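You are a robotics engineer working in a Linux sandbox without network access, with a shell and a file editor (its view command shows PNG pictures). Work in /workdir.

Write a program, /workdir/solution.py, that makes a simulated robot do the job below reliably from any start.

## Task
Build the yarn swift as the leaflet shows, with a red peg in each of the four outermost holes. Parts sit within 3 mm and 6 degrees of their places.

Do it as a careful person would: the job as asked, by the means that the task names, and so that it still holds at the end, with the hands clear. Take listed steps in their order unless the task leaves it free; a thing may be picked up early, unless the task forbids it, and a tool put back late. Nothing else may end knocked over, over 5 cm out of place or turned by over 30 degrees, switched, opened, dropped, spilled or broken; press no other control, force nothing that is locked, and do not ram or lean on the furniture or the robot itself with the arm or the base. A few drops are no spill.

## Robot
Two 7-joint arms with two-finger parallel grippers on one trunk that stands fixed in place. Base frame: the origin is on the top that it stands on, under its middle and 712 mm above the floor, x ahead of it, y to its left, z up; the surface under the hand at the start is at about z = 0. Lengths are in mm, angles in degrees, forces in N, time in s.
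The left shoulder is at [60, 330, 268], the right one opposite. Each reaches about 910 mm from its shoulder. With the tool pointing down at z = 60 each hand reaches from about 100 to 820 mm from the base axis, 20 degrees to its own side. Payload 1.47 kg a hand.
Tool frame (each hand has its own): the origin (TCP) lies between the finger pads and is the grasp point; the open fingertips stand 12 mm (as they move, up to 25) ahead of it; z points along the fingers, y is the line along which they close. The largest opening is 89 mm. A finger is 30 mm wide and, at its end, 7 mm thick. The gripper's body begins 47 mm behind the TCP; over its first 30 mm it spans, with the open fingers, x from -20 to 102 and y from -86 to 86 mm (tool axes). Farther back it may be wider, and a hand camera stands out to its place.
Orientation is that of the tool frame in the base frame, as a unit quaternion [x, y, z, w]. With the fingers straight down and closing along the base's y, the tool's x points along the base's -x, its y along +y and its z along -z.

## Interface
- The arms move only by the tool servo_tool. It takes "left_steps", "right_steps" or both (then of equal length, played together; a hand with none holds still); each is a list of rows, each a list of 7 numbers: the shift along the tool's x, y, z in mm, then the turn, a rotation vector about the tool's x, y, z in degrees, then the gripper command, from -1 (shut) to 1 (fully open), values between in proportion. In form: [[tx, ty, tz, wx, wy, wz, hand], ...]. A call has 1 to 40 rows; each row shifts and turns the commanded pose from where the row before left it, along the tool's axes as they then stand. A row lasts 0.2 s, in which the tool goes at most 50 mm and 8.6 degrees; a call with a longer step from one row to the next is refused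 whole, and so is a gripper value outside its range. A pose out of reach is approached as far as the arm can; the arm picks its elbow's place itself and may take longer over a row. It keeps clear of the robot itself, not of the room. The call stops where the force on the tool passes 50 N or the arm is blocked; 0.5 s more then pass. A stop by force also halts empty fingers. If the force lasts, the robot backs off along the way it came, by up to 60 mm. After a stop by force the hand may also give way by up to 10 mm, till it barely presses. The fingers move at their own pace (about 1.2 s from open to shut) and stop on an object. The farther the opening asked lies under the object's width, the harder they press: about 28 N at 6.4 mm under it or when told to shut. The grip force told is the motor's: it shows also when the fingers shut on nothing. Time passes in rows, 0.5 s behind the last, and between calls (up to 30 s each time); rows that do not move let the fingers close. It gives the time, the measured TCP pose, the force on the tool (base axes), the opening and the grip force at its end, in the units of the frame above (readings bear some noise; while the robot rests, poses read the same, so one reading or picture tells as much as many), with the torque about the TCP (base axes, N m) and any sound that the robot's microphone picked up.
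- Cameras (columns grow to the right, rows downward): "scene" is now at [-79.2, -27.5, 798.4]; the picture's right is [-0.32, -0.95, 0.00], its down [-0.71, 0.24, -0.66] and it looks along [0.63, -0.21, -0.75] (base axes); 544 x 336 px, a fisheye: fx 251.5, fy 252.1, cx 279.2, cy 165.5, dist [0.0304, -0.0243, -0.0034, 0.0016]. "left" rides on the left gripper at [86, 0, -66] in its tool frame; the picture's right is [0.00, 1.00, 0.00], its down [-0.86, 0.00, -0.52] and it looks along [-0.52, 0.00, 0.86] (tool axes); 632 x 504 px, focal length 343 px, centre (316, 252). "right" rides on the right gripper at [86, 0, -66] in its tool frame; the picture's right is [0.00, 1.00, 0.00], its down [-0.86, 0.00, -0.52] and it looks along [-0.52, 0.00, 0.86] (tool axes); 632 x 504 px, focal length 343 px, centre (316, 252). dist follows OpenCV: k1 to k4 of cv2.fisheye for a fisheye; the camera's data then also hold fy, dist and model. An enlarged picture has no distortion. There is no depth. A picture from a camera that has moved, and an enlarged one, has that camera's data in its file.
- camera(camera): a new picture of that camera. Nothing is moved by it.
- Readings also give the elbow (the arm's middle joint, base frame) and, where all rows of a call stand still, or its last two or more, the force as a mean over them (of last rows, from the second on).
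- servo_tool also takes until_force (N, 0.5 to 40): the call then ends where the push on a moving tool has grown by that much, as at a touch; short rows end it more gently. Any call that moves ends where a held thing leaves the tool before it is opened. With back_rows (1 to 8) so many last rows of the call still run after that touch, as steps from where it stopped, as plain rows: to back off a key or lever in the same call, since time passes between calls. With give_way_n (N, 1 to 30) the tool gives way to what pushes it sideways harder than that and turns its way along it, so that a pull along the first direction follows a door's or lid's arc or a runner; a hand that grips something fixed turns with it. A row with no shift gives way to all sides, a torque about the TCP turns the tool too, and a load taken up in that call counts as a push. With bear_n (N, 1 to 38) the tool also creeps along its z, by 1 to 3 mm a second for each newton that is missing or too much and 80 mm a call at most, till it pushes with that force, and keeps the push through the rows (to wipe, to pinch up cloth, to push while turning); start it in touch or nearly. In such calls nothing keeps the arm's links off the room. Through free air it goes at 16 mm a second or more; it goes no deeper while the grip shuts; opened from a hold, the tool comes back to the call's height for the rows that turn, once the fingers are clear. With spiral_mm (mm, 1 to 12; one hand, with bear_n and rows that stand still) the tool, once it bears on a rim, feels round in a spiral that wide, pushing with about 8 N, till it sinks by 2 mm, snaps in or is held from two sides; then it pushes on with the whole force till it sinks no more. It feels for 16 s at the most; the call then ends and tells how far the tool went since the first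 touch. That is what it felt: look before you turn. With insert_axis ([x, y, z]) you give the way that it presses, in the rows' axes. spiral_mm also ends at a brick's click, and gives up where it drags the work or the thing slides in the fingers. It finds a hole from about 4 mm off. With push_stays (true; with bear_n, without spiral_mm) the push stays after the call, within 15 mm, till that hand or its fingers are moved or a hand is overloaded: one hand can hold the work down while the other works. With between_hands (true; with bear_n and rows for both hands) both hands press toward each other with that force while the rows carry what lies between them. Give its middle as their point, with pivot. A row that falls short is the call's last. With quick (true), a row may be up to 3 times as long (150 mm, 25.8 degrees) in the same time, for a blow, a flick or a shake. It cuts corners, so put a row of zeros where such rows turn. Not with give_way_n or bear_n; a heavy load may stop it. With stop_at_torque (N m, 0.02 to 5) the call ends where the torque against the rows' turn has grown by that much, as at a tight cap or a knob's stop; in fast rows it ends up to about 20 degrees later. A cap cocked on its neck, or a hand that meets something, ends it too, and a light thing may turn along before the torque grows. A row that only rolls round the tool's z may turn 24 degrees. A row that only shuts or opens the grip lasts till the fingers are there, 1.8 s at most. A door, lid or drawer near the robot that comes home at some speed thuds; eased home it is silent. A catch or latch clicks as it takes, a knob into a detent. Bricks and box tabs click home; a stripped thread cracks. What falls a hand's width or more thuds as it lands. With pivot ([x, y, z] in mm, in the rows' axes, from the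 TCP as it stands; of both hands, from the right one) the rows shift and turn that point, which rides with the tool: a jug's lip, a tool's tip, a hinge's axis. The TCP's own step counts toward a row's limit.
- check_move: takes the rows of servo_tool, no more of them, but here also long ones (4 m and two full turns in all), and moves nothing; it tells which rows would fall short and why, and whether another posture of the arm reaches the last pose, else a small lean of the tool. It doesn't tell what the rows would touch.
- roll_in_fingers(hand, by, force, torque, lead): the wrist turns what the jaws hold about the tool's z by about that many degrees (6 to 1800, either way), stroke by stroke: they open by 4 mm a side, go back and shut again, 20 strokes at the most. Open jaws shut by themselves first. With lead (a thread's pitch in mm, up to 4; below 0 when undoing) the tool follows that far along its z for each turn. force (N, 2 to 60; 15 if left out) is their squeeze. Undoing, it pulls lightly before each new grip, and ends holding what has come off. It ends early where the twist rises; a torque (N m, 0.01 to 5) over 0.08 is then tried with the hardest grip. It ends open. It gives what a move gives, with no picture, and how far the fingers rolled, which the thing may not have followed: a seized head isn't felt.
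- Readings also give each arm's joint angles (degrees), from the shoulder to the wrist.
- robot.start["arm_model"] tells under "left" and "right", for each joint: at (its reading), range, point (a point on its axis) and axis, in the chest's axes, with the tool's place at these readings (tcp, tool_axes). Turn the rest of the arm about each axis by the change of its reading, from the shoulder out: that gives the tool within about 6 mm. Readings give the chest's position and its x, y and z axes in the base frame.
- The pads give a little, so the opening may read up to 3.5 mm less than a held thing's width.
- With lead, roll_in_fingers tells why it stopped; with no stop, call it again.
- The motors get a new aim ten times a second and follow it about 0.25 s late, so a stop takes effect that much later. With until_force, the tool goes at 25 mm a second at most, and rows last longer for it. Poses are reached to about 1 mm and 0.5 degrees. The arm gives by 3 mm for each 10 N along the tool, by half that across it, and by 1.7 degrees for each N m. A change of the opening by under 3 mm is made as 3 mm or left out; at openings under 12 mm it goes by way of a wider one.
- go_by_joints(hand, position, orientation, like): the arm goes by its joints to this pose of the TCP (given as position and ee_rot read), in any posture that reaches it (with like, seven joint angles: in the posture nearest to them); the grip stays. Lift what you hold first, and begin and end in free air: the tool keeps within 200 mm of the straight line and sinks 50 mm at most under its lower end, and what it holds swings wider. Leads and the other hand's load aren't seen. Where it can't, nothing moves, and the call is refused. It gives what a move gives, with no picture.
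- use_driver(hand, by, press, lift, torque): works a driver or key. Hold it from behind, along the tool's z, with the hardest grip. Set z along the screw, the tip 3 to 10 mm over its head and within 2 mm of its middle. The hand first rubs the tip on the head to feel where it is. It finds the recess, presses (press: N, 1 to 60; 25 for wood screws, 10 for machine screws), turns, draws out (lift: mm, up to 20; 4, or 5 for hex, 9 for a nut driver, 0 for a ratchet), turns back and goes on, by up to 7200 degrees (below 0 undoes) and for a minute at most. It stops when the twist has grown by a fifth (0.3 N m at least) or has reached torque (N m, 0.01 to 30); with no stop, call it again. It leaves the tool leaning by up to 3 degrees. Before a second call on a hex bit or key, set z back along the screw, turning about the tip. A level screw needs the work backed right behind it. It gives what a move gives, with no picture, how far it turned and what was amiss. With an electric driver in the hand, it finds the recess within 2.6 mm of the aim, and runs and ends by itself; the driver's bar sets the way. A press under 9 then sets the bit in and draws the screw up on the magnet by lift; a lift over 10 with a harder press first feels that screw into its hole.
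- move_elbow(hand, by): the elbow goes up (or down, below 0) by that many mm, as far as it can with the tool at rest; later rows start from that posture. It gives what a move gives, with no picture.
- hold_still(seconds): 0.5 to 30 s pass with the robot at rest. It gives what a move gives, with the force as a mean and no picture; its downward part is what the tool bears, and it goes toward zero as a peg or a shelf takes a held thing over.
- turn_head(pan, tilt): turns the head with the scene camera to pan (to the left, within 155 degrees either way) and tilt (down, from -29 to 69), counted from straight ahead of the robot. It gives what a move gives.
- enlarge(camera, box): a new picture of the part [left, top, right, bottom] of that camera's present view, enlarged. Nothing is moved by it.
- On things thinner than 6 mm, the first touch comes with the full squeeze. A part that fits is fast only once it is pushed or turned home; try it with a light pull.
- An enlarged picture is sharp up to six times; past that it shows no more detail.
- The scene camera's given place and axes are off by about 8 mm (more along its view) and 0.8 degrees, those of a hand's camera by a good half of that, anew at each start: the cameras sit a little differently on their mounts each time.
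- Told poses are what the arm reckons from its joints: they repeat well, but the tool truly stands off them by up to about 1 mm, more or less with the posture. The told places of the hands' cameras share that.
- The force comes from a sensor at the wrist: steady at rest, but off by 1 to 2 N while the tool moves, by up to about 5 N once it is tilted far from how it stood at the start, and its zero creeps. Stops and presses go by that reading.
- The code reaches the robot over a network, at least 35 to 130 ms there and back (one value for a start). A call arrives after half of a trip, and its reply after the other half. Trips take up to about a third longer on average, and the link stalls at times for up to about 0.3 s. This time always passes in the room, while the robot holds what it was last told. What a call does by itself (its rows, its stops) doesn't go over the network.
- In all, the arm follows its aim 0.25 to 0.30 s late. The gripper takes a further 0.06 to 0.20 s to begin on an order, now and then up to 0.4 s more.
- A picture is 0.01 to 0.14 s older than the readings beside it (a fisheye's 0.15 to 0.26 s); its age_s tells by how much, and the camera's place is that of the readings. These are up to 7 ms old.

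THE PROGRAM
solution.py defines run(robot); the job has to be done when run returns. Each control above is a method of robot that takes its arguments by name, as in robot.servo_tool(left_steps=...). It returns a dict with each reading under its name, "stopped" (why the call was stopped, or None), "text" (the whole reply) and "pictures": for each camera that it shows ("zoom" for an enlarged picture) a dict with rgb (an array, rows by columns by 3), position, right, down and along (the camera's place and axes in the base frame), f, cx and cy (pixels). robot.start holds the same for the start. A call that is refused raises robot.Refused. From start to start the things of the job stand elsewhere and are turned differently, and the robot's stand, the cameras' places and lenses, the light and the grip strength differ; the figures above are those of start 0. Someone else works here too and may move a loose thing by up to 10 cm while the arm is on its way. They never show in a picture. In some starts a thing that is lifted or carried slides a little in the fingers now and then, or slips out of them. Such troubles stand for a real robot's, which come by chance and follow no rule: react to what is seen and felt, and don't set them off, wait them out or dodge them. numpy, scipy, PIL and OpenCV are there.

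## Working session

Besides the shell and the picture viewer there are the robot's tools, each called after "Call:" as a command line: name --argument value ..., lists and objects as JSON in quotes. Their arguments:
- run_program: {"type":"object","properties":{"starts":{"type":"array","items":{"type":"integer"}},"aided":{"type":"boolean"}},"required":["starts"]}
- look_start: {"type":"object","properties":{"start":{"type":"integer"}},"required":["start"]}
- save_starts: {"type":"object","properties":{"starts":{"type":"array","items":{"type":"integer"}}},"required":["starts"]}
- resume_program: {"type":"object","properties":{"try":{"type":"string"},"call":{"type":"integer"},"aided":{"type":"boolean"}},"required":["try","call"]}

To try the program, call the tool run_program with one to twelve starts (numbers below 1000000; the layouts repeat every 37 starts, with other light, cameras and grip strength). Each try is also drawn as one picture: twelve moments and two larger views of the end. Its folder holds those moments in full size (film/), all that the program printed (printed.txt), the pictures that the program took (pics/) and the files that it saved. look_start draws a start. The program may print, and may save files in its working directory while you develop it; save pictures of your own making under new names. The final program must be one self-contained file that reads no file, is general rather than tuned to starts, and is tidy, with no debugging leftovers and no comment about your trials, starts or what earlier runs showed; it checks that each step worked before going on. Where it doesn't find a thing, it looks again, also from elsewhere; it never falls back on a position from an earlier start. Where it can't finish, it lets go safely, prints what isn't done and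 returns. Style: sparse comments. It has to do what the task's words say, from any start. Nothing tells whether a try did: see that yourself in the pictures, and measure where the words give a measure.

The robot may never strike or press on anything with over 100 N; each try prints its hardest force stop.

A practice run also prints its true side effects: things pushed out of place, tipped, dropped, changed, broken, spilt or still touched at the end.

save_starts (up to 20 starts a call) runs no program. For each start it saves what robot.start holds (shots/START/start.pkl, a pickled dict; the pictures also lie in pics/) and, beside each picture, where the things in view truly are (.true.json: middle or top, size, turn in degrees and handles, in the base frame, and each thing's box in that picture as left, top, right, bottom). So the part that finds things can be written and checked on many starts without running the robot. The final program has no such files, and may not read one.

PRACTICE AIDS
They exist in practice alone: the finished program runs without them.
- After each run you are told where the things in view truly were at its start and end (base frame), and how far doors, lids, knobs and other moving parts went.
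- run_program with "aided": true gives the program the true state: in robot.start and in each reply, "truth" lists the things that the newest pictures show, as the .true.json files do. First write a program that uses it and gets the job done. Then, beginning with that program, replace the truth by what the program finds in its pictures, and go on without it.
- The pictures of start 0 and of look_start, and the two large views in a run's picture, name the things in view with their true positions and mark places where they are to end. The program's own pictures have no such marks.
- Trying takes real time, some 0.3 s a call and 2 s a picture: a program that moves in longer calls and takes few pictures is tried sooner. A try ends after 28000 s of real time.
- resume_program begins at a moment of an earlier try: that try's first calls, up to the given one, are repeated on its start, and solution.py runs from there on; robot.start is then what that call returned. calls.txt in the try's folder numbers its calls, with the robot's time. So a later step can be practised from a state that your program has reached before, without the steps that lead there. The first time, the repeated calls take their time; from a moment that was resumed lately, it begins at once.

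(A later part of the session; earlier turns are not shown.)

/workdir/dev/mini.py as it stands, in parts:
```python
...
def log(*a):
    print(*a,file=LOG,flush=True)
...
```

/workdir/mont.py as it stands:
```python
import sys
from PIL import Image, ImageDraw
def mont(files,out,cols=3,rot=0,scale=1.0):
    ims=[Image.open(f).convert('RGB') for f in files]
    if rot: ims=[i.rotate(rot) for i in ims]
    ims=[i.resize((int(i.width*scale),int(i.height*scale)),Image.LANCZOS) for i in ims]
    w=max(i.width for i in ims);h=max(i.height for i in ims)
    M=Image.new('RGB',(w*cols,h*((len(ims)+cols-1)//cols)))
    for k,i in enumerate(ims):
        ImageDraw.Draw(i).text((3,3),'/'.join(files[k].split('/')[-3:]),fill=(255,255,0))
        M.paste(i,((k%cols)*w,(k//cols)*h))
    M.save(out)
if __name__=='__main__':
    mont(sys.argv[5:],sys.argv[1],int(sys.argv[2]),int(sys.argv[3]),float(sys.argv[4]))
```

Call:
run_program --starts '[1,2,3,5,10,14,16,19,22,26,30,12]' --aided true

```text
start 1: the program ran to its end; ended at 38 s after 21 calls; force stops 0; side effects: none; picture: runs/008_start1/film.png
truly, at the start (base frame, mm): swift cross foot middle [364.0, 90.0, 18.0], turned -114.0 degrees; swift spindle middle [255.0, 50.0, 50.0], turned -90.0 degrees; swift collar middle [204.0, -283.0, 17.0], turned -179.0 degrees; plain swift arm middle [152.0, -70.0, 15.0], turned -105.0 degrees; teal swift arm middle [128.0, -592.0, 15.0], turned -74.0 degrees; swift peg middle [255.0, -480.0, 53.0], turned -90.0 degrees; swift peg middle [255.0, -565.0, 53.0], turned -90.0 degrees; swift peg middle [345.0, -480.0, 53.0], turned -90.0 degrees; swift peg middle [345.0, -565.0, 53.0], turned -90.0 degrees; jute pouch middle [635.0, 7.0, 310.0], turned -90.0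 degrees; twine roll middle [623.0, -233.0, 246.0], turned -90.0 degrees; twine roll middle [623.0, -233.0, 322.0], turned -90.0 degrees; yarn swift leaflet middle [510.0, -250.0, 133.0], turned -90.0 degrees; big clear tub middle [623.0, -297.0, 296.0], turned -90.0 degrees; twine roll middle [623.0, -297.0, 246.0], turned -90.0 degrees; twine roll middle [623.0, -297.0, 322.0], turned -90.0 degrees
truly, at the end (base frame, mm): swift cross foot middle [364.0, 90.0, 18.0], turned -114.0 degrees; swift collar middle [204.0, -283.0, 17.0], turned -179.0 degrees; plain swift arm middle [152.0, -70.0, 15.0], turned -105.0 degrees; teal swift arm middle [128.0, -592.0, 15.0], turned -74.0 degrees; swift peg middle [255.0, -480.0, 53.0], turned -90.0 degrees; swift peg middle [255.0, -565.0, 53.0], turned -90.0 degrees; swift peg middle [345.0, -480.0, 53.0], turned -90.0 degrees; swift peg middle [345.0, -565.0, 53.0], turned -90.0 degrees; swift bottom foot middle [285.0, -250.0, 18.0], turned -90.0 degrees; swift project board middle [265.0, -250.0, 14.0], turned -90.0 degrees; yarn swift leaflet middle [510.0, -250.0, 133.0], turned -90.0 degrees; paper towel roll middle [590.0, 533.0, 302.0], turned 90.0 degrees; sealed crayon case middle [625.0, 236.0, 422.0], turned -90.0 degrees; twine roll middle [623.0, -361.0, 246.0], turned -90.0 degrees; coloured pencil middle [617.0, -571.0, 307.0], turned 117.0 degrees; twine roll middle [623.0, -361.0, 322.0], turned -90.0 degrees
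truly, parts that move: left socket flap turns from 0 (shut) to 95 (open) degrees: -0 at the start, -0 to -0 on the way, -0 at the end

start 2: the program ran to its end; ended at 36 s after 21 calls; force stops 0; side effects: none; picture: runs/008_start2/film.png
truly, at the start (base frame, mm): swift cross foot middle [328.0, -50.0, 18.0], turned 87.0 degrees; swift spindle middle [255.0, -50.0, 50.0], turned -90.0 degrees; swift collar middle [357.0, -307.0, 17.0], turned 37.0 degrees; plain swift arm middle [150.0, -155.0, 15.0], turned -90.0 degrees; teal swift arm middle [171.0, -499.0, 15.0], turned 177.0 degrees; swift peg middle [255.0, -580.0, 53.0], turned -90.0 degrees; swift peg middle [255.0, -665.0, 53.0], turned -90.0 degrees; swift peg middle [345.0, -580.0, 53.0], turned -90.0 degrees; swift peg middle [345.0, -665.0, 53.0], turned -90.0 degrees; felt pen middle [612.0, -124.0, 298.0], turned 56.0 degrees; jute pouch middle [635.0, -93.0, 310.0], turned -90.0 degrees; sealed crayon case middle [625.0, 137.0, 422.0], turned -90.0 degrees; twine roll middle [624.0, -333.0, 322.0], turned -90.0 degrees; twine roll middle [624.0, -333.0, 246.0], turned -90.0 degrees; yarn swift leaflet middle [510.0, -350.0, 133.0], turned -90.0 degrees; twine roll middle [624.0, -397.0, 322.0], turned -90.0 degrees
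truly, at the end (base frame, mm): swift cross foot middle [328.0, -50.0, 18.0], turned 87.0 degrees; swift collar middle [357.0, -307.0, 17.0], turned 37.0 degrees; plain swift arm middle [150.0, -155.0, 15.0], turned -90.0 degrees; teal swift arm middle [171.0, -499.0, 15.0], turned 177.0 degrees; swift peg middle [255.0, -580.0, 53.0], turned -90.0 degrees; swift peg middle [255.0, -665.0, 53.0], turned -90.0 degrees; swift peg middle [345.0, -580.0, 53.0], turned -90.0 degrees; swift peg middle [345.0, -665.0, 53.0], turned -90.0 degrees; swift bottom foot middle [285.0, -350.0, 18.0], turned -90.0 degrees; paper towel roll middle [590.0, 433.0, 302.0], turned 90.0 degrees; swift project board middle [265.0, -350.0, 14.0], turned -90.0 degrees; yarn swift leaflet middle [510.0, -350.0, 133.0], turned -90.0 degrees; twine roll middle [624.0, -461.0, 246.0], turned -90.0 degrees; coloured pencil middle [617.0, -670.0, 307.0], turned 117.0 degrees; twine roll middle [624.0, -461.0, 322.0], turned -90.0 degrees; twine roll middle [624.0, -397.0, 246.0], turned -90.0 degrees
truly, parts that move: left socket flap turns from 0 (shut) to 95 (open) degrees: -0 at the start, -0 to -0 on the way, -0 at the end

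start 3: the program ran to its end; ended at 36 s after 21 calls; force stops 0; side effects: none; picture: runs/008_start3/film.png
truly, at the start (base frame, mm): swift cross foot middle [409.0, -17.0, 18.0], turned 111.0 degrees; swift spindle middle [255.0, -50.0, 50.0], turned -90.0 degrees; swift collar middle [325.0, -165.0, 17.0], turned -20.0 degrees; plain swift arm middle [150.0, -155.0, 15.0], turned -90.0 degrees; teal swift arm middle [130.0, -595.0, 15.0], turned 111.0 degrees; swift peg middle [255.0, -580.0, 53.0], turned -90.0 degrees; swift peg middle [255.0, -665.0, 53.0], turned -90.0 degrees; swift peg middle [345.0, -580.0, 53.0], turned -90.0 degrees; swift peg middle [345.0, -665.0, 53.0], turned -90.0 degrees; felt pen middle [612.0, -95.0, 302.0], turned 50.0 degrees; felt pen middle [612.0, -124.0, 298.0], turned 56.0 degrees; felt pen middle [629.0, -113.0, 295.0], turned -165.0 degrees; jute pouch middle [635.0, -93.0, 310.0], turned -90.0 degrees; sealed crayon case middle [625.0, 137.0, 422.0], turned -90.0 degrees; twine roll middle [624.0, -333.0, 322.0], turned -90.0 degrees; twine roll middle [624.0, -333.0, 246.0], turned -90.0 degrees
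truly, at the end (base frame, mm): swift cross foot middle [409.0, -17.0, 18.0], turned 111.0 degrees; swift collar middle [325.0, -165.0, 17.0], turned -20.0 degrees; plain swift arm middle [150.0, -155.0, 15.0], turned -90.0 degrees; teal swift arm middle [130.0, -595.0, 15.0], turned 111.0 degrees; swift peg middle [255.0, -580.0, 53.0], turned -90.0 degrees; swift peg middle [255.0, -665.0, 53.0], turned -90.0 degrees; swift peg middle [345.0, -580.0, 53.0], turned -90.0 degrees; swift peg middle [345.0, -665.0, 53.0], turned -90.0 degrees; paper towel roll middle [590.0, 433.0, 302.0], turned 90.0 degrees; swift bottom foot middle [285.0, -350.0, 18.0], turned -90.0 degrees; swift project board middle [265.0, -350.0, 14.0], turned -90.0 degrees; yarn swift leaflet middle [510.0, -350.0, 133.0], turned -90.0 degrees; twine roll middle [624.0, -461.0, 246.0], turned -90.0 degrees; coloured pencil middle [617.0, -670.0, 307.0], turned 117.0 degrees; twine roll middle [624.0, -461.0, 322.0], turned -90.0 degrees; twine roll middle [624.0, -397.0, 246.0], turned -90.0 degrees
truly, parts that move: left socket flap turns from 0 (shut) to 95 (open) degrees: -0 at the start, -0 to -0 on the way, -0 at the end

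start 5: the program ran to its end; ended at 38 s after 21 calls; force stops 0; side effects: none; picture: runs/008_start5/film.png
truly, at the start (base frame, mm): swift cross foot middle [351.0, -316.0, 18.0], turned -87.0 degrees; swift spindle middle [255.0, -50.0, 50.0], turned -90.0 degrees; swift collar middle [336.0, -27.0, 17.0], turned 8.0 degrees; plain swift arm middle [129.0, -62.0, 15.0], turned 83.0 degrees; teal swift arm middle [149.0, -589.0, 15.0], turned 73.0 degrees; swift peg middle [255.0, -580.0, 53.0], turned -90.0 degrees; swift peg middle [255.0, -665.0, 53.0], turned -90.0 degrees; swift peg middle [345.0, -580.0, 53.0], turned -90.0 degrees; swift peg middle [345.0, -665.0, 53.0], turned -90.0 degrees; felt pen middle [613.0, -64.0, 298.0], turned -100.0 degrees; felt pen middle [612.0, -80.0, 302.0], turned -99.0 degrees; felt pen middle [612.0, -95.0, 302.0], turned 50.0 degrees; felt pen middle [612.0, -124.0, 298.0], turned 56.0 degrees; jute pouch middle [635.0, -93.0, 310.0], turned -90.0 degrees; felt pen middle [629.0, -113.0, 295.0], turned -165.0 degrees; sealed crayon case middle [625.0, 137.0, 422.0], turned -90.0 degrees
truly, at the end (base frame, mm): swift cross foot middle [351.0, -316.0, 18.0], turned -87.0 degrees; swift collar middle [336.0, -27.0, 17.0], turned 8.0 degrees; plain swift arm middle [129.0, -62.0, 15.0], turned 83.0 degrees; teal swift arm middle [149.0, -589.0, 15.0], turned 73.0 degrees; swift peg middle [255.0, -580.0, 53.0], turned -90.0 degrees; swift peg middle [255.0, -665.0, 53.0], turned -90.0 degrees; swift peg middle [345.0, -580.0, 53.0], turned -90.0 degrees; swift peg middle [345.0, -665.0, 53.0], turned -90.0 degrees; paper towel roll middle [590.0, 433.0, 302.0], turned 90.0 degrees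; swift bottom foot middle [285.0, -350.0, 18.0], turned -90.0 degrees; swift project board middle [265.0, -350.0, 14.0], turned -90.0 degrees; yarn swift leaflet middle [510.0, -350.0, 133.0], turned -90.0 degrees; twine roll middle [624.0, -461.0, 246.0], turned -90.0 degrees; coloured pencil middle [617.0, -670.0, 307.0], turned 117.0 degrees; twine roll middle [624.0, -461.0, 322.0], turned -90.0 degrees; twine roll middle [624.0, -397.0, 246.0], turned -90.0 degrees
truly, parts that move: left socket flap turns from 0 (shut) to 95 (open) degrees: -0 at the start, -0 to -0 on the way, -0 at the end

start 10: the program ran to its end; ended at 39 s after 21 calls; force stops 0; side effects: none; picture: runs/008_start10/film.png
truly, at the start (base frame, mm): swift cross foot middle [401.0, 547.0, 17.0], turned 0.0 degrees; swift spindle middle [255.0, 550.0, 50.0], turned -90.0 degrees; swift collar middle [267.0, 606.0, 17.0], turned 162.0 degrees; plain swift arm middle [115.0, 453.0, 15.0], turned 7.0 degrees; teal swift arm middle [219.0, -122.0, 15.0], turned -1.0 degrees; swift peg middle [255.0, 20.0, 53.0], turned -90.0 degrees; swift peg middle [255.0, -65.0, 53.0], turned -90.0 degrees; swift peg middle [345.0, 20.0, 53.0], turned -90.0 degrees; swift peg middle [345.0, -65.0, 53.0], turned -90.0 degrees; twine roll middle [624.0, 139.0, 246.0], turned -90.0 degrees; coloured pencil middle [617.0, -71.0, 307.0], turned 117.0 degrees; twine roll middle [624.0, 139.0, 322.0], turned -90.0 degrees; coloured pencil middle [610.0, -84.0, 308.0], turned -141.0 degrees; coloured pencil middle [610.0, -101.0, 308.0], turned -133.0 degrees; coloured pencil middle [620.0, -97.0, 308.0], turned -8.0 degrees; jute pouch middle [635.0, -92.0, 310.0], turned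 -90.0 degrees
truly, at the end (base frame, mm): swift cross foot middle [401.0, 547.0, 17.0], turned 0.0 degrees; swift spindle middle [255.0, 550.0, 50.0], turned -90.0 degrees; swift collar middle [267.0, 606.0, 17.0], turned 162.0 degrees; plain swift arm middle [115.0, 453.0, 15.0], turned 7.0 degrees; teal swift arm middle [219.0, -122.0, 15.0], turned -1.0 degrees; swift peg middle [255.0, 20.0, 53.0], turned -90.0 degrees; swift peg middle [255.0, -65.0, 53.0], turned -90.0 degrees; swift peg middle [345.0, 20.0, 53.0], turned -90.0 degrees; swift peg middle [345.0, -65.0, 53.0], turned -90.0 degrees; felt pen middle [611.0, -328.0, 305.0], turned -41.0 degrees; swift bottom foot middle [285.0, 250.0, 18.0], turned -90.0 degrees; felt pen middle [612.0, -342.0, 301.0], turned 140.0 degrees; felt pen middle [612.0, -297.0, 305.0], turned 122.0 degrees; felt pen middle [612.0, -282.0, 305.0], turned -52.0 degrees; swift project board middle [265.0, 250.0, 14.0], turned -90.0 degrees; jute pouch middle [635.0, -311.0, 312.0], turned -90.0 degrees

start 14: the program ran to its end; ended at 36 s after 21 calls; force stops 0; side effects: none; picture: runs/008_start14/film.png
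truly, at the start (base frame, mm): swift cross foot middle [340.0, 3.0, 18.0], turned -101.0 degrees; swift spindle middle [255.0, 50.0, 50.0], turned -90.0 degrees; swift collar middle [117.0, -246.0, 15.0], turned -169.0 degrees; plain swift arm middle [148.0, 30.0, 15.0], turned -104.0 degrees; teal swift arm middle [173.0, -544.0, 15.0], turned 92.0 degrees; swift peg middle [255.0, -480.0, 53.0], turned -90.0 degrees; swift peg middle [255.0, -565.0, 53.0], turned -90.0 degrees; swift peg middle [345.0, -565.0, 53.0], turned -90.0 degrees; felt pen middle [623.0, 43.0, 298.0], turned 55.0 degrees; jute pouch middle [635.0, 7.0, 310.0], turned -90.0 degrees; twine roll middle [624.0, -233.0, 322.0], turned -90.0 degrees; twine roll middle [624.0, -233.0, 246.0], turned -90.0 degrees; twine roll middle [624.0, -297.0, 322.0], turned -90.0 degrees; sealed crayon case middle [625.0, 237.0, 422.0], turned -90.0 degrees; big clear tub middle [624.0, -297.0, 296.0], turned -90.0 degrees; big tub lid middle [624.0, -297.0, 394.0], turned -90.0 degrees
truly, at the end (base frame, mm): swift cross foot middle [340.0, 3.0, 18.0], turned -101.0 degrees; swift collar middle [117.0, -246.0, 15.0], turned -169.0 degrees; plain swift arm middle [148.0, 30.0, 15.0], turned -104.0 degrees; teal swift arm middle [173.0, -544.0, 15.0], turned 92.0 degrees; swift peg middle [255.0, -480.0, 53.0], turned -90.0 degrees; swift peg middle [255.0, -565.0, 53.0], turned -90.0 degrees; swift peg middle [345.0, -480.0, 53.0], turned -90.0 degrees; swift peg middle [345.0, -565.0, 53.0], turned -90.0 degrees; swift bottom foot middle [285.0, -250.0, 18.0], turned -90.0 degrees; swift project board middle [265.0, -250.0, 14.0], turned -90.0 degrees; yarn swift leaflet middle [510.0, -250.0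, 133.0], turned -90.0 degrees; paper towel roll middle [590.0, 533.0, 302.0], turned 90.0 degrees; sealed crayon case middle [625.0, 237.0, 422.0], turned -90.0 degrees; twine roll middle [624.0, -361.0, 246.0], turned -90.0 degrees; coloured pencil middle [617.0, -570.0, 307.0], turned 117.0 degrees; twine roll middle [624.0, -361.0, 322.0], turned -90.0 degrees
truly, parts that move: left socket flap turns from 0 (shut) to 95 (open) degrees: -0 at the start, -0 to -0 on the way, -0 at the end

start 16: the program ran to its end; ended at 37 s after 21 calls; force stops 0; side effects: none; picture: runs/008_start16/film.png
truly, at the start (base frame, mm): swift cross foot middle [363.0, -15.0, 18.0], turned -91.0 degrees; swift spindle middle [255.0, -50.0, 50.0], turned -90.0 degrees; swift collar middle [305.0, -134.0, 17.0], turned 75.0 degrees; plain swift arm middle [163.0, -112.0, 15.0], turned -89.0 degrees; teal swift arm middle [114.0, -642.0, 14.0], turned 99.0 degrees; swift peg middle [255.0, -580.0, 53.0], turned -90.0 degrees; swift peg middle [255.0, -665.0, 53.0], turned -90.0 degrees; swift peg middle [345.0, -580.0, 53.0], turned -90.0 degrees; swift peg middle [345.0, -665.0, 53.0], turned -90.0 degrees; felt pen middle [612.0, -80.0, 302.0], turned -99.0 degrees; felt pen middle [612.0, -95.0, 302.0], turned 50.0 degrees; felt pen middle [612.0, -124.0, 298.0], turned 56.0 degrees; felt pen middle [629.0, -113.0, 295.0], turned -165.0 degrees; jute pouch middle [635.0, -93.0, 310.0], turned -90.0 degrees; sealed crayon case middle [625.0, 137.0, 422.0], turned -90.0 degrees; twine roll middle [624.0, -333.0, 322.0], turned -90.0 degrees
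truly, at the end (base frame, mm): swift cross foot middle [363.0, -15.0, 18.0], turned -91.0 degrees; swift collar middle [305.0, -134.0, 17.0], turned 75.0 degrees; plain swift arm middle [163.0, -112.0, 15.0], turned -89.0 degrees; teal swift arm middle [114.0, -642.0, 14.0], turned 99.0 degrees; swift peg middle [255.0, -580.0, 53.0], turned -90.0 degrees; swift peg middle [255.0, -665.0, 53.0], turned -90.0 degrees; swift peg middle [345.0, -580.0, 53.0], turned -90.0 degrees; swift peg middle [345.0, -665.0, 53.0], turned -90.0 degrees; swift bottom foot middle [285.0, -350.0, 18.0], turned -90.0 degrees; paper towel roll middle [590.0, 433.0, 302.0], turned 90.0 degrees; swift project board middle [265.0, -350.0, 14.0], turned -90.0 degrees; yarn swift leaflet middle [510.0, -350.0, 133.0], turned -90.0 degrees; twine roll middle [624.0, -461.0, 246.0], turned -90.0 degrees; coloured pencil middle [610.0, -663.0, 308.0], turned -167.0 degrees; coloured pencil middle [617.0, -670.0, 307.0], turned 117.0 degrees; twine roll middle [624.0, -461.0, 322.0], turned -90.0 degrees
truly, parts that move: left socket flap turns from 0 (shut) to 95 (open) degrees: -0 at the start, -0 to -0 on the way, -0 at the end

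start 19: the program ran to its end; ended at 36 s after 21 calls; force stops 0; side effects: none; picture: runs/008_start19/film.png
truly, at the start (base frame, mm): swift cross foot middle [308.0, 40.0, 17.0], turned -18.0 degrees; swift spindle middle [255.0, -50.0, 50.0], turned -90.0 degrees; swift collar middle [218.0, -171.0, 17.0], turned -52.0 degrees; plain swift arm middle [150.0, -155.0, 15.0], turned -90.0 degrees; teal swift arm middle [159.0, -614.0, 15.0], turned -103.0 degrees; swift peg middle [255.0, -580.0, 53.0], turned -90.0 degrees; swift peg middle [255.0, -665.0, 53.0], turned -90.0 degrees; swift peg middle [345.0, -580.0, 53.0], turned -90.0 degrees; swift peg middle [345.0, -665.0, 53.0], turned -90.0 degrees; felt pen middle [612.0, -80.0, 302.0], turned -99.0 degrees; felt pen middle [612.0, -124.0, 298.0], turned 56.0 degrees; jute pouch middle [635.0, -93.0, 310.0], turned -90.0 degrees; sealed crayon case middle [625.0, 136.0, 422.0], turned -90.0 degrees; twine roll middle [623.0, -333.0, 246.0], turned -90.0 degrees; twine roll middle [623.0, -333.0, 322.0], turned -90.0 degrees; yarn swift leaflet middle [510.0, -350.0, 133.0], turned -90.0 degrees
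truly, at the end (base frame, mm): swift cross foot middle [308.0, 40.0, 17.0], turned -18.0 degrees; swift collar middle [218.0, -171.0, 17.0], turned -52.0 degrees; plain swift arm middle [150.0, -155.0, 15.0], turned -90.0 degrees; teal swift arm middle [159.0, -614.0, 15.0], turned -103.0 degrees; swift peg middle [255.0, -580.0, 53.0], turned -90.0 degrees; swift peg middle [255.0, -665.0, 53.0], turned -90.0 degrees; swift peg middle [345.0, -580.0, 53.0], turned -90.0 degrees; swift peg middle [345.0, -665.0, 53.0], turned -90.0 degrees; swift bottom foot middle [285.0, -350.0, 18.0], turned -90.0 degrees; paper towel roll middle [590.0, 433.0, 302.0], turned 90.0 degrees; swift project board middle [265.0, -350.0, 14.0], turned -90.0 degrees; yarn swift leaflet middle [510.0, -350.0, 133.0], turned -90.0 degrees; twine roll middle [623.0, -461.0, 246.0], turned -90.0 degrees; coloured pencil middle [617.0, -671.0, 307.0], turned 117.0 degrees; twine roll middle [623.0, -461.0, 322.0], turned -90.0 degrees; twine roll middle [623.0, -397.0, 246.0], turned -90.0 degrees
truly, parts that move: left socket flap turns from 0 (shut) to 95 (open) degrees: -0 at the start, -0 to -0 on the way, -0 at the end

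start 22: the program ran to its end; ended at 37 s after 21 calls; force stops 0; side effects: none; picture: runs/008_start22/film.png
truly, at the start (base frame, mm): swift cross foot middle [353.0, 107.0, 18.0], turned -178.0 degrees; swift spindle middle [255.0, 50.0, 50.0], turned -90.0 degrees; swift collar middle [186.0, -147.0, 17.0], turned -118.0 degrees; plain swift arm middle [77.0, -63.0, 12.0], turned -102.0 degrees; teal swift arm middle [162.0, -492.0, 15.0], turned -91.0 degrees; swift peg middle [255.0, -480.0, 53.0], turned -90.0 degrees; swift peg middle [255.0, -565.0, 53.0], turned -90.0 degrees; swift peg middle [345.0, -565.0, 53.0], turned -90.0 degrees; jute pouch middle [635.0, 7.0, 310.0], turned -90.0 degrees; twine roll middle [623.0, -233.0, 246.0], turned -90.0 degrees; twine roll middle [623.0, -233.0, 322.0], turned -90.0 degrees; yarn swift leaflet middle [510.0, -250.0, 133.0], turned -90.0 degrees; twine roll middle [623.0, -297.0, 246.0], turned -90.0 degrees; big clear tub middle [623.0, -297.0, 296.0], turned -90.0 degrees; twine roll middle [623.0, -297.0, 322.0], turned -90.0 degrees; big tub lid middle [623.0, -297.0, 394.0], turned -90.0 degrees
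truly, at the end (base frame, mm): swift cross foot middle [353.0, 107.0, 18.0], turned -178.0 degrees; swift collar middle [186.0, -147.0, 17.0], turned -118.0 degrees; plain swift arm middle [77.0, -63.0, 12.0], turned -102.0 degrees; teal swift arm middle [162.0, -492.0, 15.0], turned -91.0 degrees; swift peg middle [255.0, -480.0, 53.0], turned -90.0 degrees; swift peg middle [255.0, -565.0, 53.0], turned -90.0 degrees; swift peg middle [345.0, -480.0, 53.0], turned -90.0 degrees; swift peg middle [345.0, -565.0, 53.0], turned -90.0 degrees; swift bottom foot middle [285.0, -250.0, 18.0], turned -90.0 degrees; swift project board middle [265.0, -250.0, 14.0], turned -90.0 degrees; yarn swift leaflet middle [510.0, -250.0, 133.0], turned -90.0 degrees; paper towel roll middle [590.0, 533.0, 302.0], turned 90.0 degrees; sealed crayon case middle [625.0, 236.0, 422.0], turned -90.0 degrees; twine roll middle [623.0, -361.0, 246.0], turned -90.0 degrees; coloured pencil middle [617.0, -571.0, 307.0], turned 117.0 degrees; twine roll middle [623.0, -361.0, 322.0], turned -90.0 degrees
truly, parts that move: left socket flap turns from 0 (shut) to 95 (open) degrees: -0 at the start, -0 to -0 on the way, -0 at the end

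start 26: the program ran to its end; ended at 37 s after 21 calls; force stops 0; side effects: none; picture: runs/008_start26/film.png
truly, at the start (base frame, mm): swift cross foot middle [301.0, 136.0, 17.0], turned 179.0 degrees; swift spindle middle [255.0, 50.0, 50.0], turned -90.0 degrees; swift collar middle [285.0, 2.0, 17.0], turned 122.0 degrees; plain swift arm middle [150.0, -55.0, 15.0], turned -90.0 degrees; teal swift arm middle [178.0, -528.0, 15.0], turned -80.0 degrees; swift peg middle [255.0, -480.0, 53.0], turned -90.0 degrees; swift peg middle [255.0, -565.0, 53.0], turned -90.0 degrees; swift peg middle [345.0, -565.0, 53.0], turned -90.0 degrees; felt pen middle [612.0, 5.0, 302.0], turned 50.0 degrees; felt pen middle [629.0, -13.0, 295.0], turned -165.0 degrees; felt pen middle [612.0, 20.0, 302.0], turned -99.0 degrees; felt pen middle [613.0, 36.0, 298.0], turned -100.0 degrees; jute pouch middle [635.0, 7.0, 310.0], turned -90.0 degrees; felt pen middle [623.0, 43.0, 298.0], turned 55.0 degrees; twine roll middle [624.0, -233.0, 246.0], turned -90.0 degrees; twine roll middle [624.0, -233.0, 322.0], turned -90.0 degrees
truly, at the end (base frame, mm): swift cross foot middle [301.0, 136.0, 17.0], turned 179.0 degrees; swift collar middle [285.0, 2.0, 17.0], turned 122.0 degrees; plain swift arm middle [150.0, -55.0, 15.0], turned -90.0 degrees; teal swift arm middle [178.0, -528.0, 15.0], turned -80.0 degrees; swift peg middle [255.0, -480.0, 53.0], turned -90.0 degrees; swift peg middle [255.0, -565.0, 53.0], turned -90.0 degrees; swift peg middle [345.0, -480.0, 53.0], turned -90.0 degrees; swift peg middle [345.0, -565.0, 53.0], turned -90.0 degrees; swift bottom foot middle [285.0, -250.0, 18.0], turned -90.0 degrees; swift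 project board middle [265.0, -250.0, 14.0], turned -90.0 degrees; yarn swift leaflet middle [510.0, -250.0, 133.0], turned -90.0 degrees; paper towel roll middle [590.0, 533.0, 302.0], turned 90.0 degrees; sealed crayon case middle [625.0, 237.0, 422.0], turned -90.0 degrees; twine roll middle [624.0, -361.0, 246.0], turned -90.0 degrees; coloured pencil middle [617.0, -570.0, 307.0], turned 117.0 degrees; twine roll middle [624.0, -361.0, 322.0], turned -90.0 degrees
truly, parts that move: left socket flap turns from 0 (shut) to 95 (open) degrees: -0 at the start, -0 to -0 on the way, -0 at the end

start 30: the program ran to its end; ended at 36 s after 21 calls; force stops 0; side effects: none; picture: runs/008_start30/film.png
truly, at the start (base frame, mm): swift cross foot middle [416.0, 194.0, 17.0], turned -169.0 degrees; swift spindle middle [255.0, 150.0, 50.0], turned -90.0 degrees; swift collar middle [211.0, 242.0, 15.0], turned -115.0 degrees; plain swift arm middle [150.0, 45.0, 15.0], turned -90.0 degrees; teal swift arm middle [175.0, -461.0, 15.0], turned -102.0 degrees; swift peg middle [255.0, -380.0, 53.0], turned -90.0 degrees; swift peg middle [255.0, -465.0, 53.0], turned -90.0 degrees; swift peg middle [345.0, -380.0, 53.0], turned -90.0 degrees; swift peg middle [345.0, -465.0, 53.0], turned -90.0 degrees; felt pen middle [612.0, 105.0, 302.0], turned 50.0 degrees; felt pen middle [629.0, 87.0, 295.0], turned -165.0 degrees; felt pen middle [612.0, 120.0, 302.0], turned -99.0 degrees; felt pen middle [638.0, 96.0, 298.0], turned -89.0 degrees; twine roll middle [624.0, -133.0, 322.0], turned -90.0 degrees; felt pen middle [613.0, 136.0, 298.0], turned -100.0 degrees; jute pouch middle [635.0, 107.0, 310.0], turned -90.0 degrees
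truly, at the end (base frame, mm): swift cross foot middle [416.0, 194.0, 17.0], turned -169.0 degrees; swift spindle middle [255.0, 150.0, 50.0], turned -90.0 degrees; swift collar middle [211.0, 242.0, 15.0], turned -115.0 degrees; plain swift arm middle [150.0, 45.0, 15.0], turned -90.0 degrees; teal swift arm middle [175.0, -461.0, 15.0], turned -102.0 degrees; swift peg middle [255.0, -380.0, 53.0], turned -90.0 degrees; swift peg middle [255.0, -465.0, 53.0], turned -90.0 degrees; swift peg middle [345.0, -380.0, 53.0], turned -90.0 degrees; swift peg middle [345.0, -465.0, 53.0], turned -90.0 degrees; swift bottom foot middle [285.0, -150.0, 18.0], turned -90.0 degrees; swift project board middle [265.0, -150.0, 14.0], turned -90.0 degrees; yarn swift leaflet middle [510.0, -150.0, 133.0], turned -90.0 degrees; sealed crayon case middle [625.0, 337.0, 422.0], turned -90.0 degrees; felt pen middle [613.0, 136.0, 298.0], turned -100.0 degrees; twine roll middle [624.0, -261.0, 246.0], turned -90.0 degrees; felt pen middle [612.0, 120.0, 302.0], turned -99.0 degrees

start 12: the program ran to its end; ended at 36 s after 21 calls; force stops 0; side effects: none; picture: runs/008_start12/film.png
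truly, at the start (base frame, mm): swift cross foot middle [365.0, 110.0, 18.0], turned -90.0 degrees; swift spindle middle [255.0, 150.0, 50.0], turned -90.0 degrees; swift collar middle [205.0, 167.0, 17.0], turned 67.0 degrees; plain swift arm middle [150.0, 45.0, 15.0], turned -90.0 degrees; teal swift arm middle [209.0, -173.0, 15.0], turned -91.0 degrees; swift peg middle [255.0, -380.0, 53.0], turned -90.0 degrees; swift peg middle [255.0, -465.0, 53.0], turned -90.0 degrees; swift peg middle [345.0, -380.0, 53.0], turned -90.0 degrees; swift peg middle [345.0, -465.0, 53.0], turned -90.0 degrees; felt pen middle [612.0, 76.0, 298.0], turned 56.0 degrees; twine roll middle [623.0, -133.0, 322.0], turned -90.0 degrees; felt pen middle [612.0, 105.0, 302.0], turned 50.0 degrees; felt pen middle [629.0, 87.0, 295.0], turned -165.0 degrees; felt pen middle [625.0, 101.0, 298.0], turned -103.0 degrees; felt pen middle [612.0, 120.0, 302.0], turned -99.0 degrees; twine roll middle [623.0, -133.0, 246.0], turned -90.0 degrees
truly, at the end (base frame, mm): swift cross foot middle [365.0, 110.0, 18.0], turned -90.0 degrees; swift collar middle [205.0, 167.0, 17.0], turned 67.0 degrees; plain swift arm middle [150.0, 45.0, 15.0], turned -90.0 degrees; teal swift arm middle [209.0, -173.0, 15.0], turned -91.0 degrees; swift peg middle [255.0, -380.0, 53.0], turned -90.0 degrees; swift peg middle [255.0, -465.0, 53.0], turned -90.0 degrees; swift peg middle [345.0, -380.0, 53.0], turned -90.0 degrees; swift peg middle [345.0, -465.0, 53.0], turned -90.0 degrees; swift bottom foot middle [285.0, -150.0, 18.0], turned -90.0 degrees; swift project board middle [265.0, -150.0, 14.0], turned -90.0 degrees; yarn swift leaflet middle [510.0, -150.0, 133.0], turned -90.0 degrees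; sealed crayon case middle [625.0, 336.0, 422.0], turned -90.0 degrees; felt pen middle [613.0, 136.0, 298.0], turned -100.0 degrees; twine roll middle [623.0, -261.0, 246.0], turned -90.0 degrees; felt pen middle [612.0, 120.0, 302.0], turned -99.0 degrees; felt pen middle [612.0, 105.0, 302.0], turned 50.0 degrees
```

```bash
cd /workdir
python3 mont.py pics/a.png 4 0 0.72 $(for s in 10 14 22 26; do ls runs/008_start$s/pics/0[0-9][0-9]_[lr]*.png | grep -v 000_ | head -4; done)
```

```text
(no output)
```

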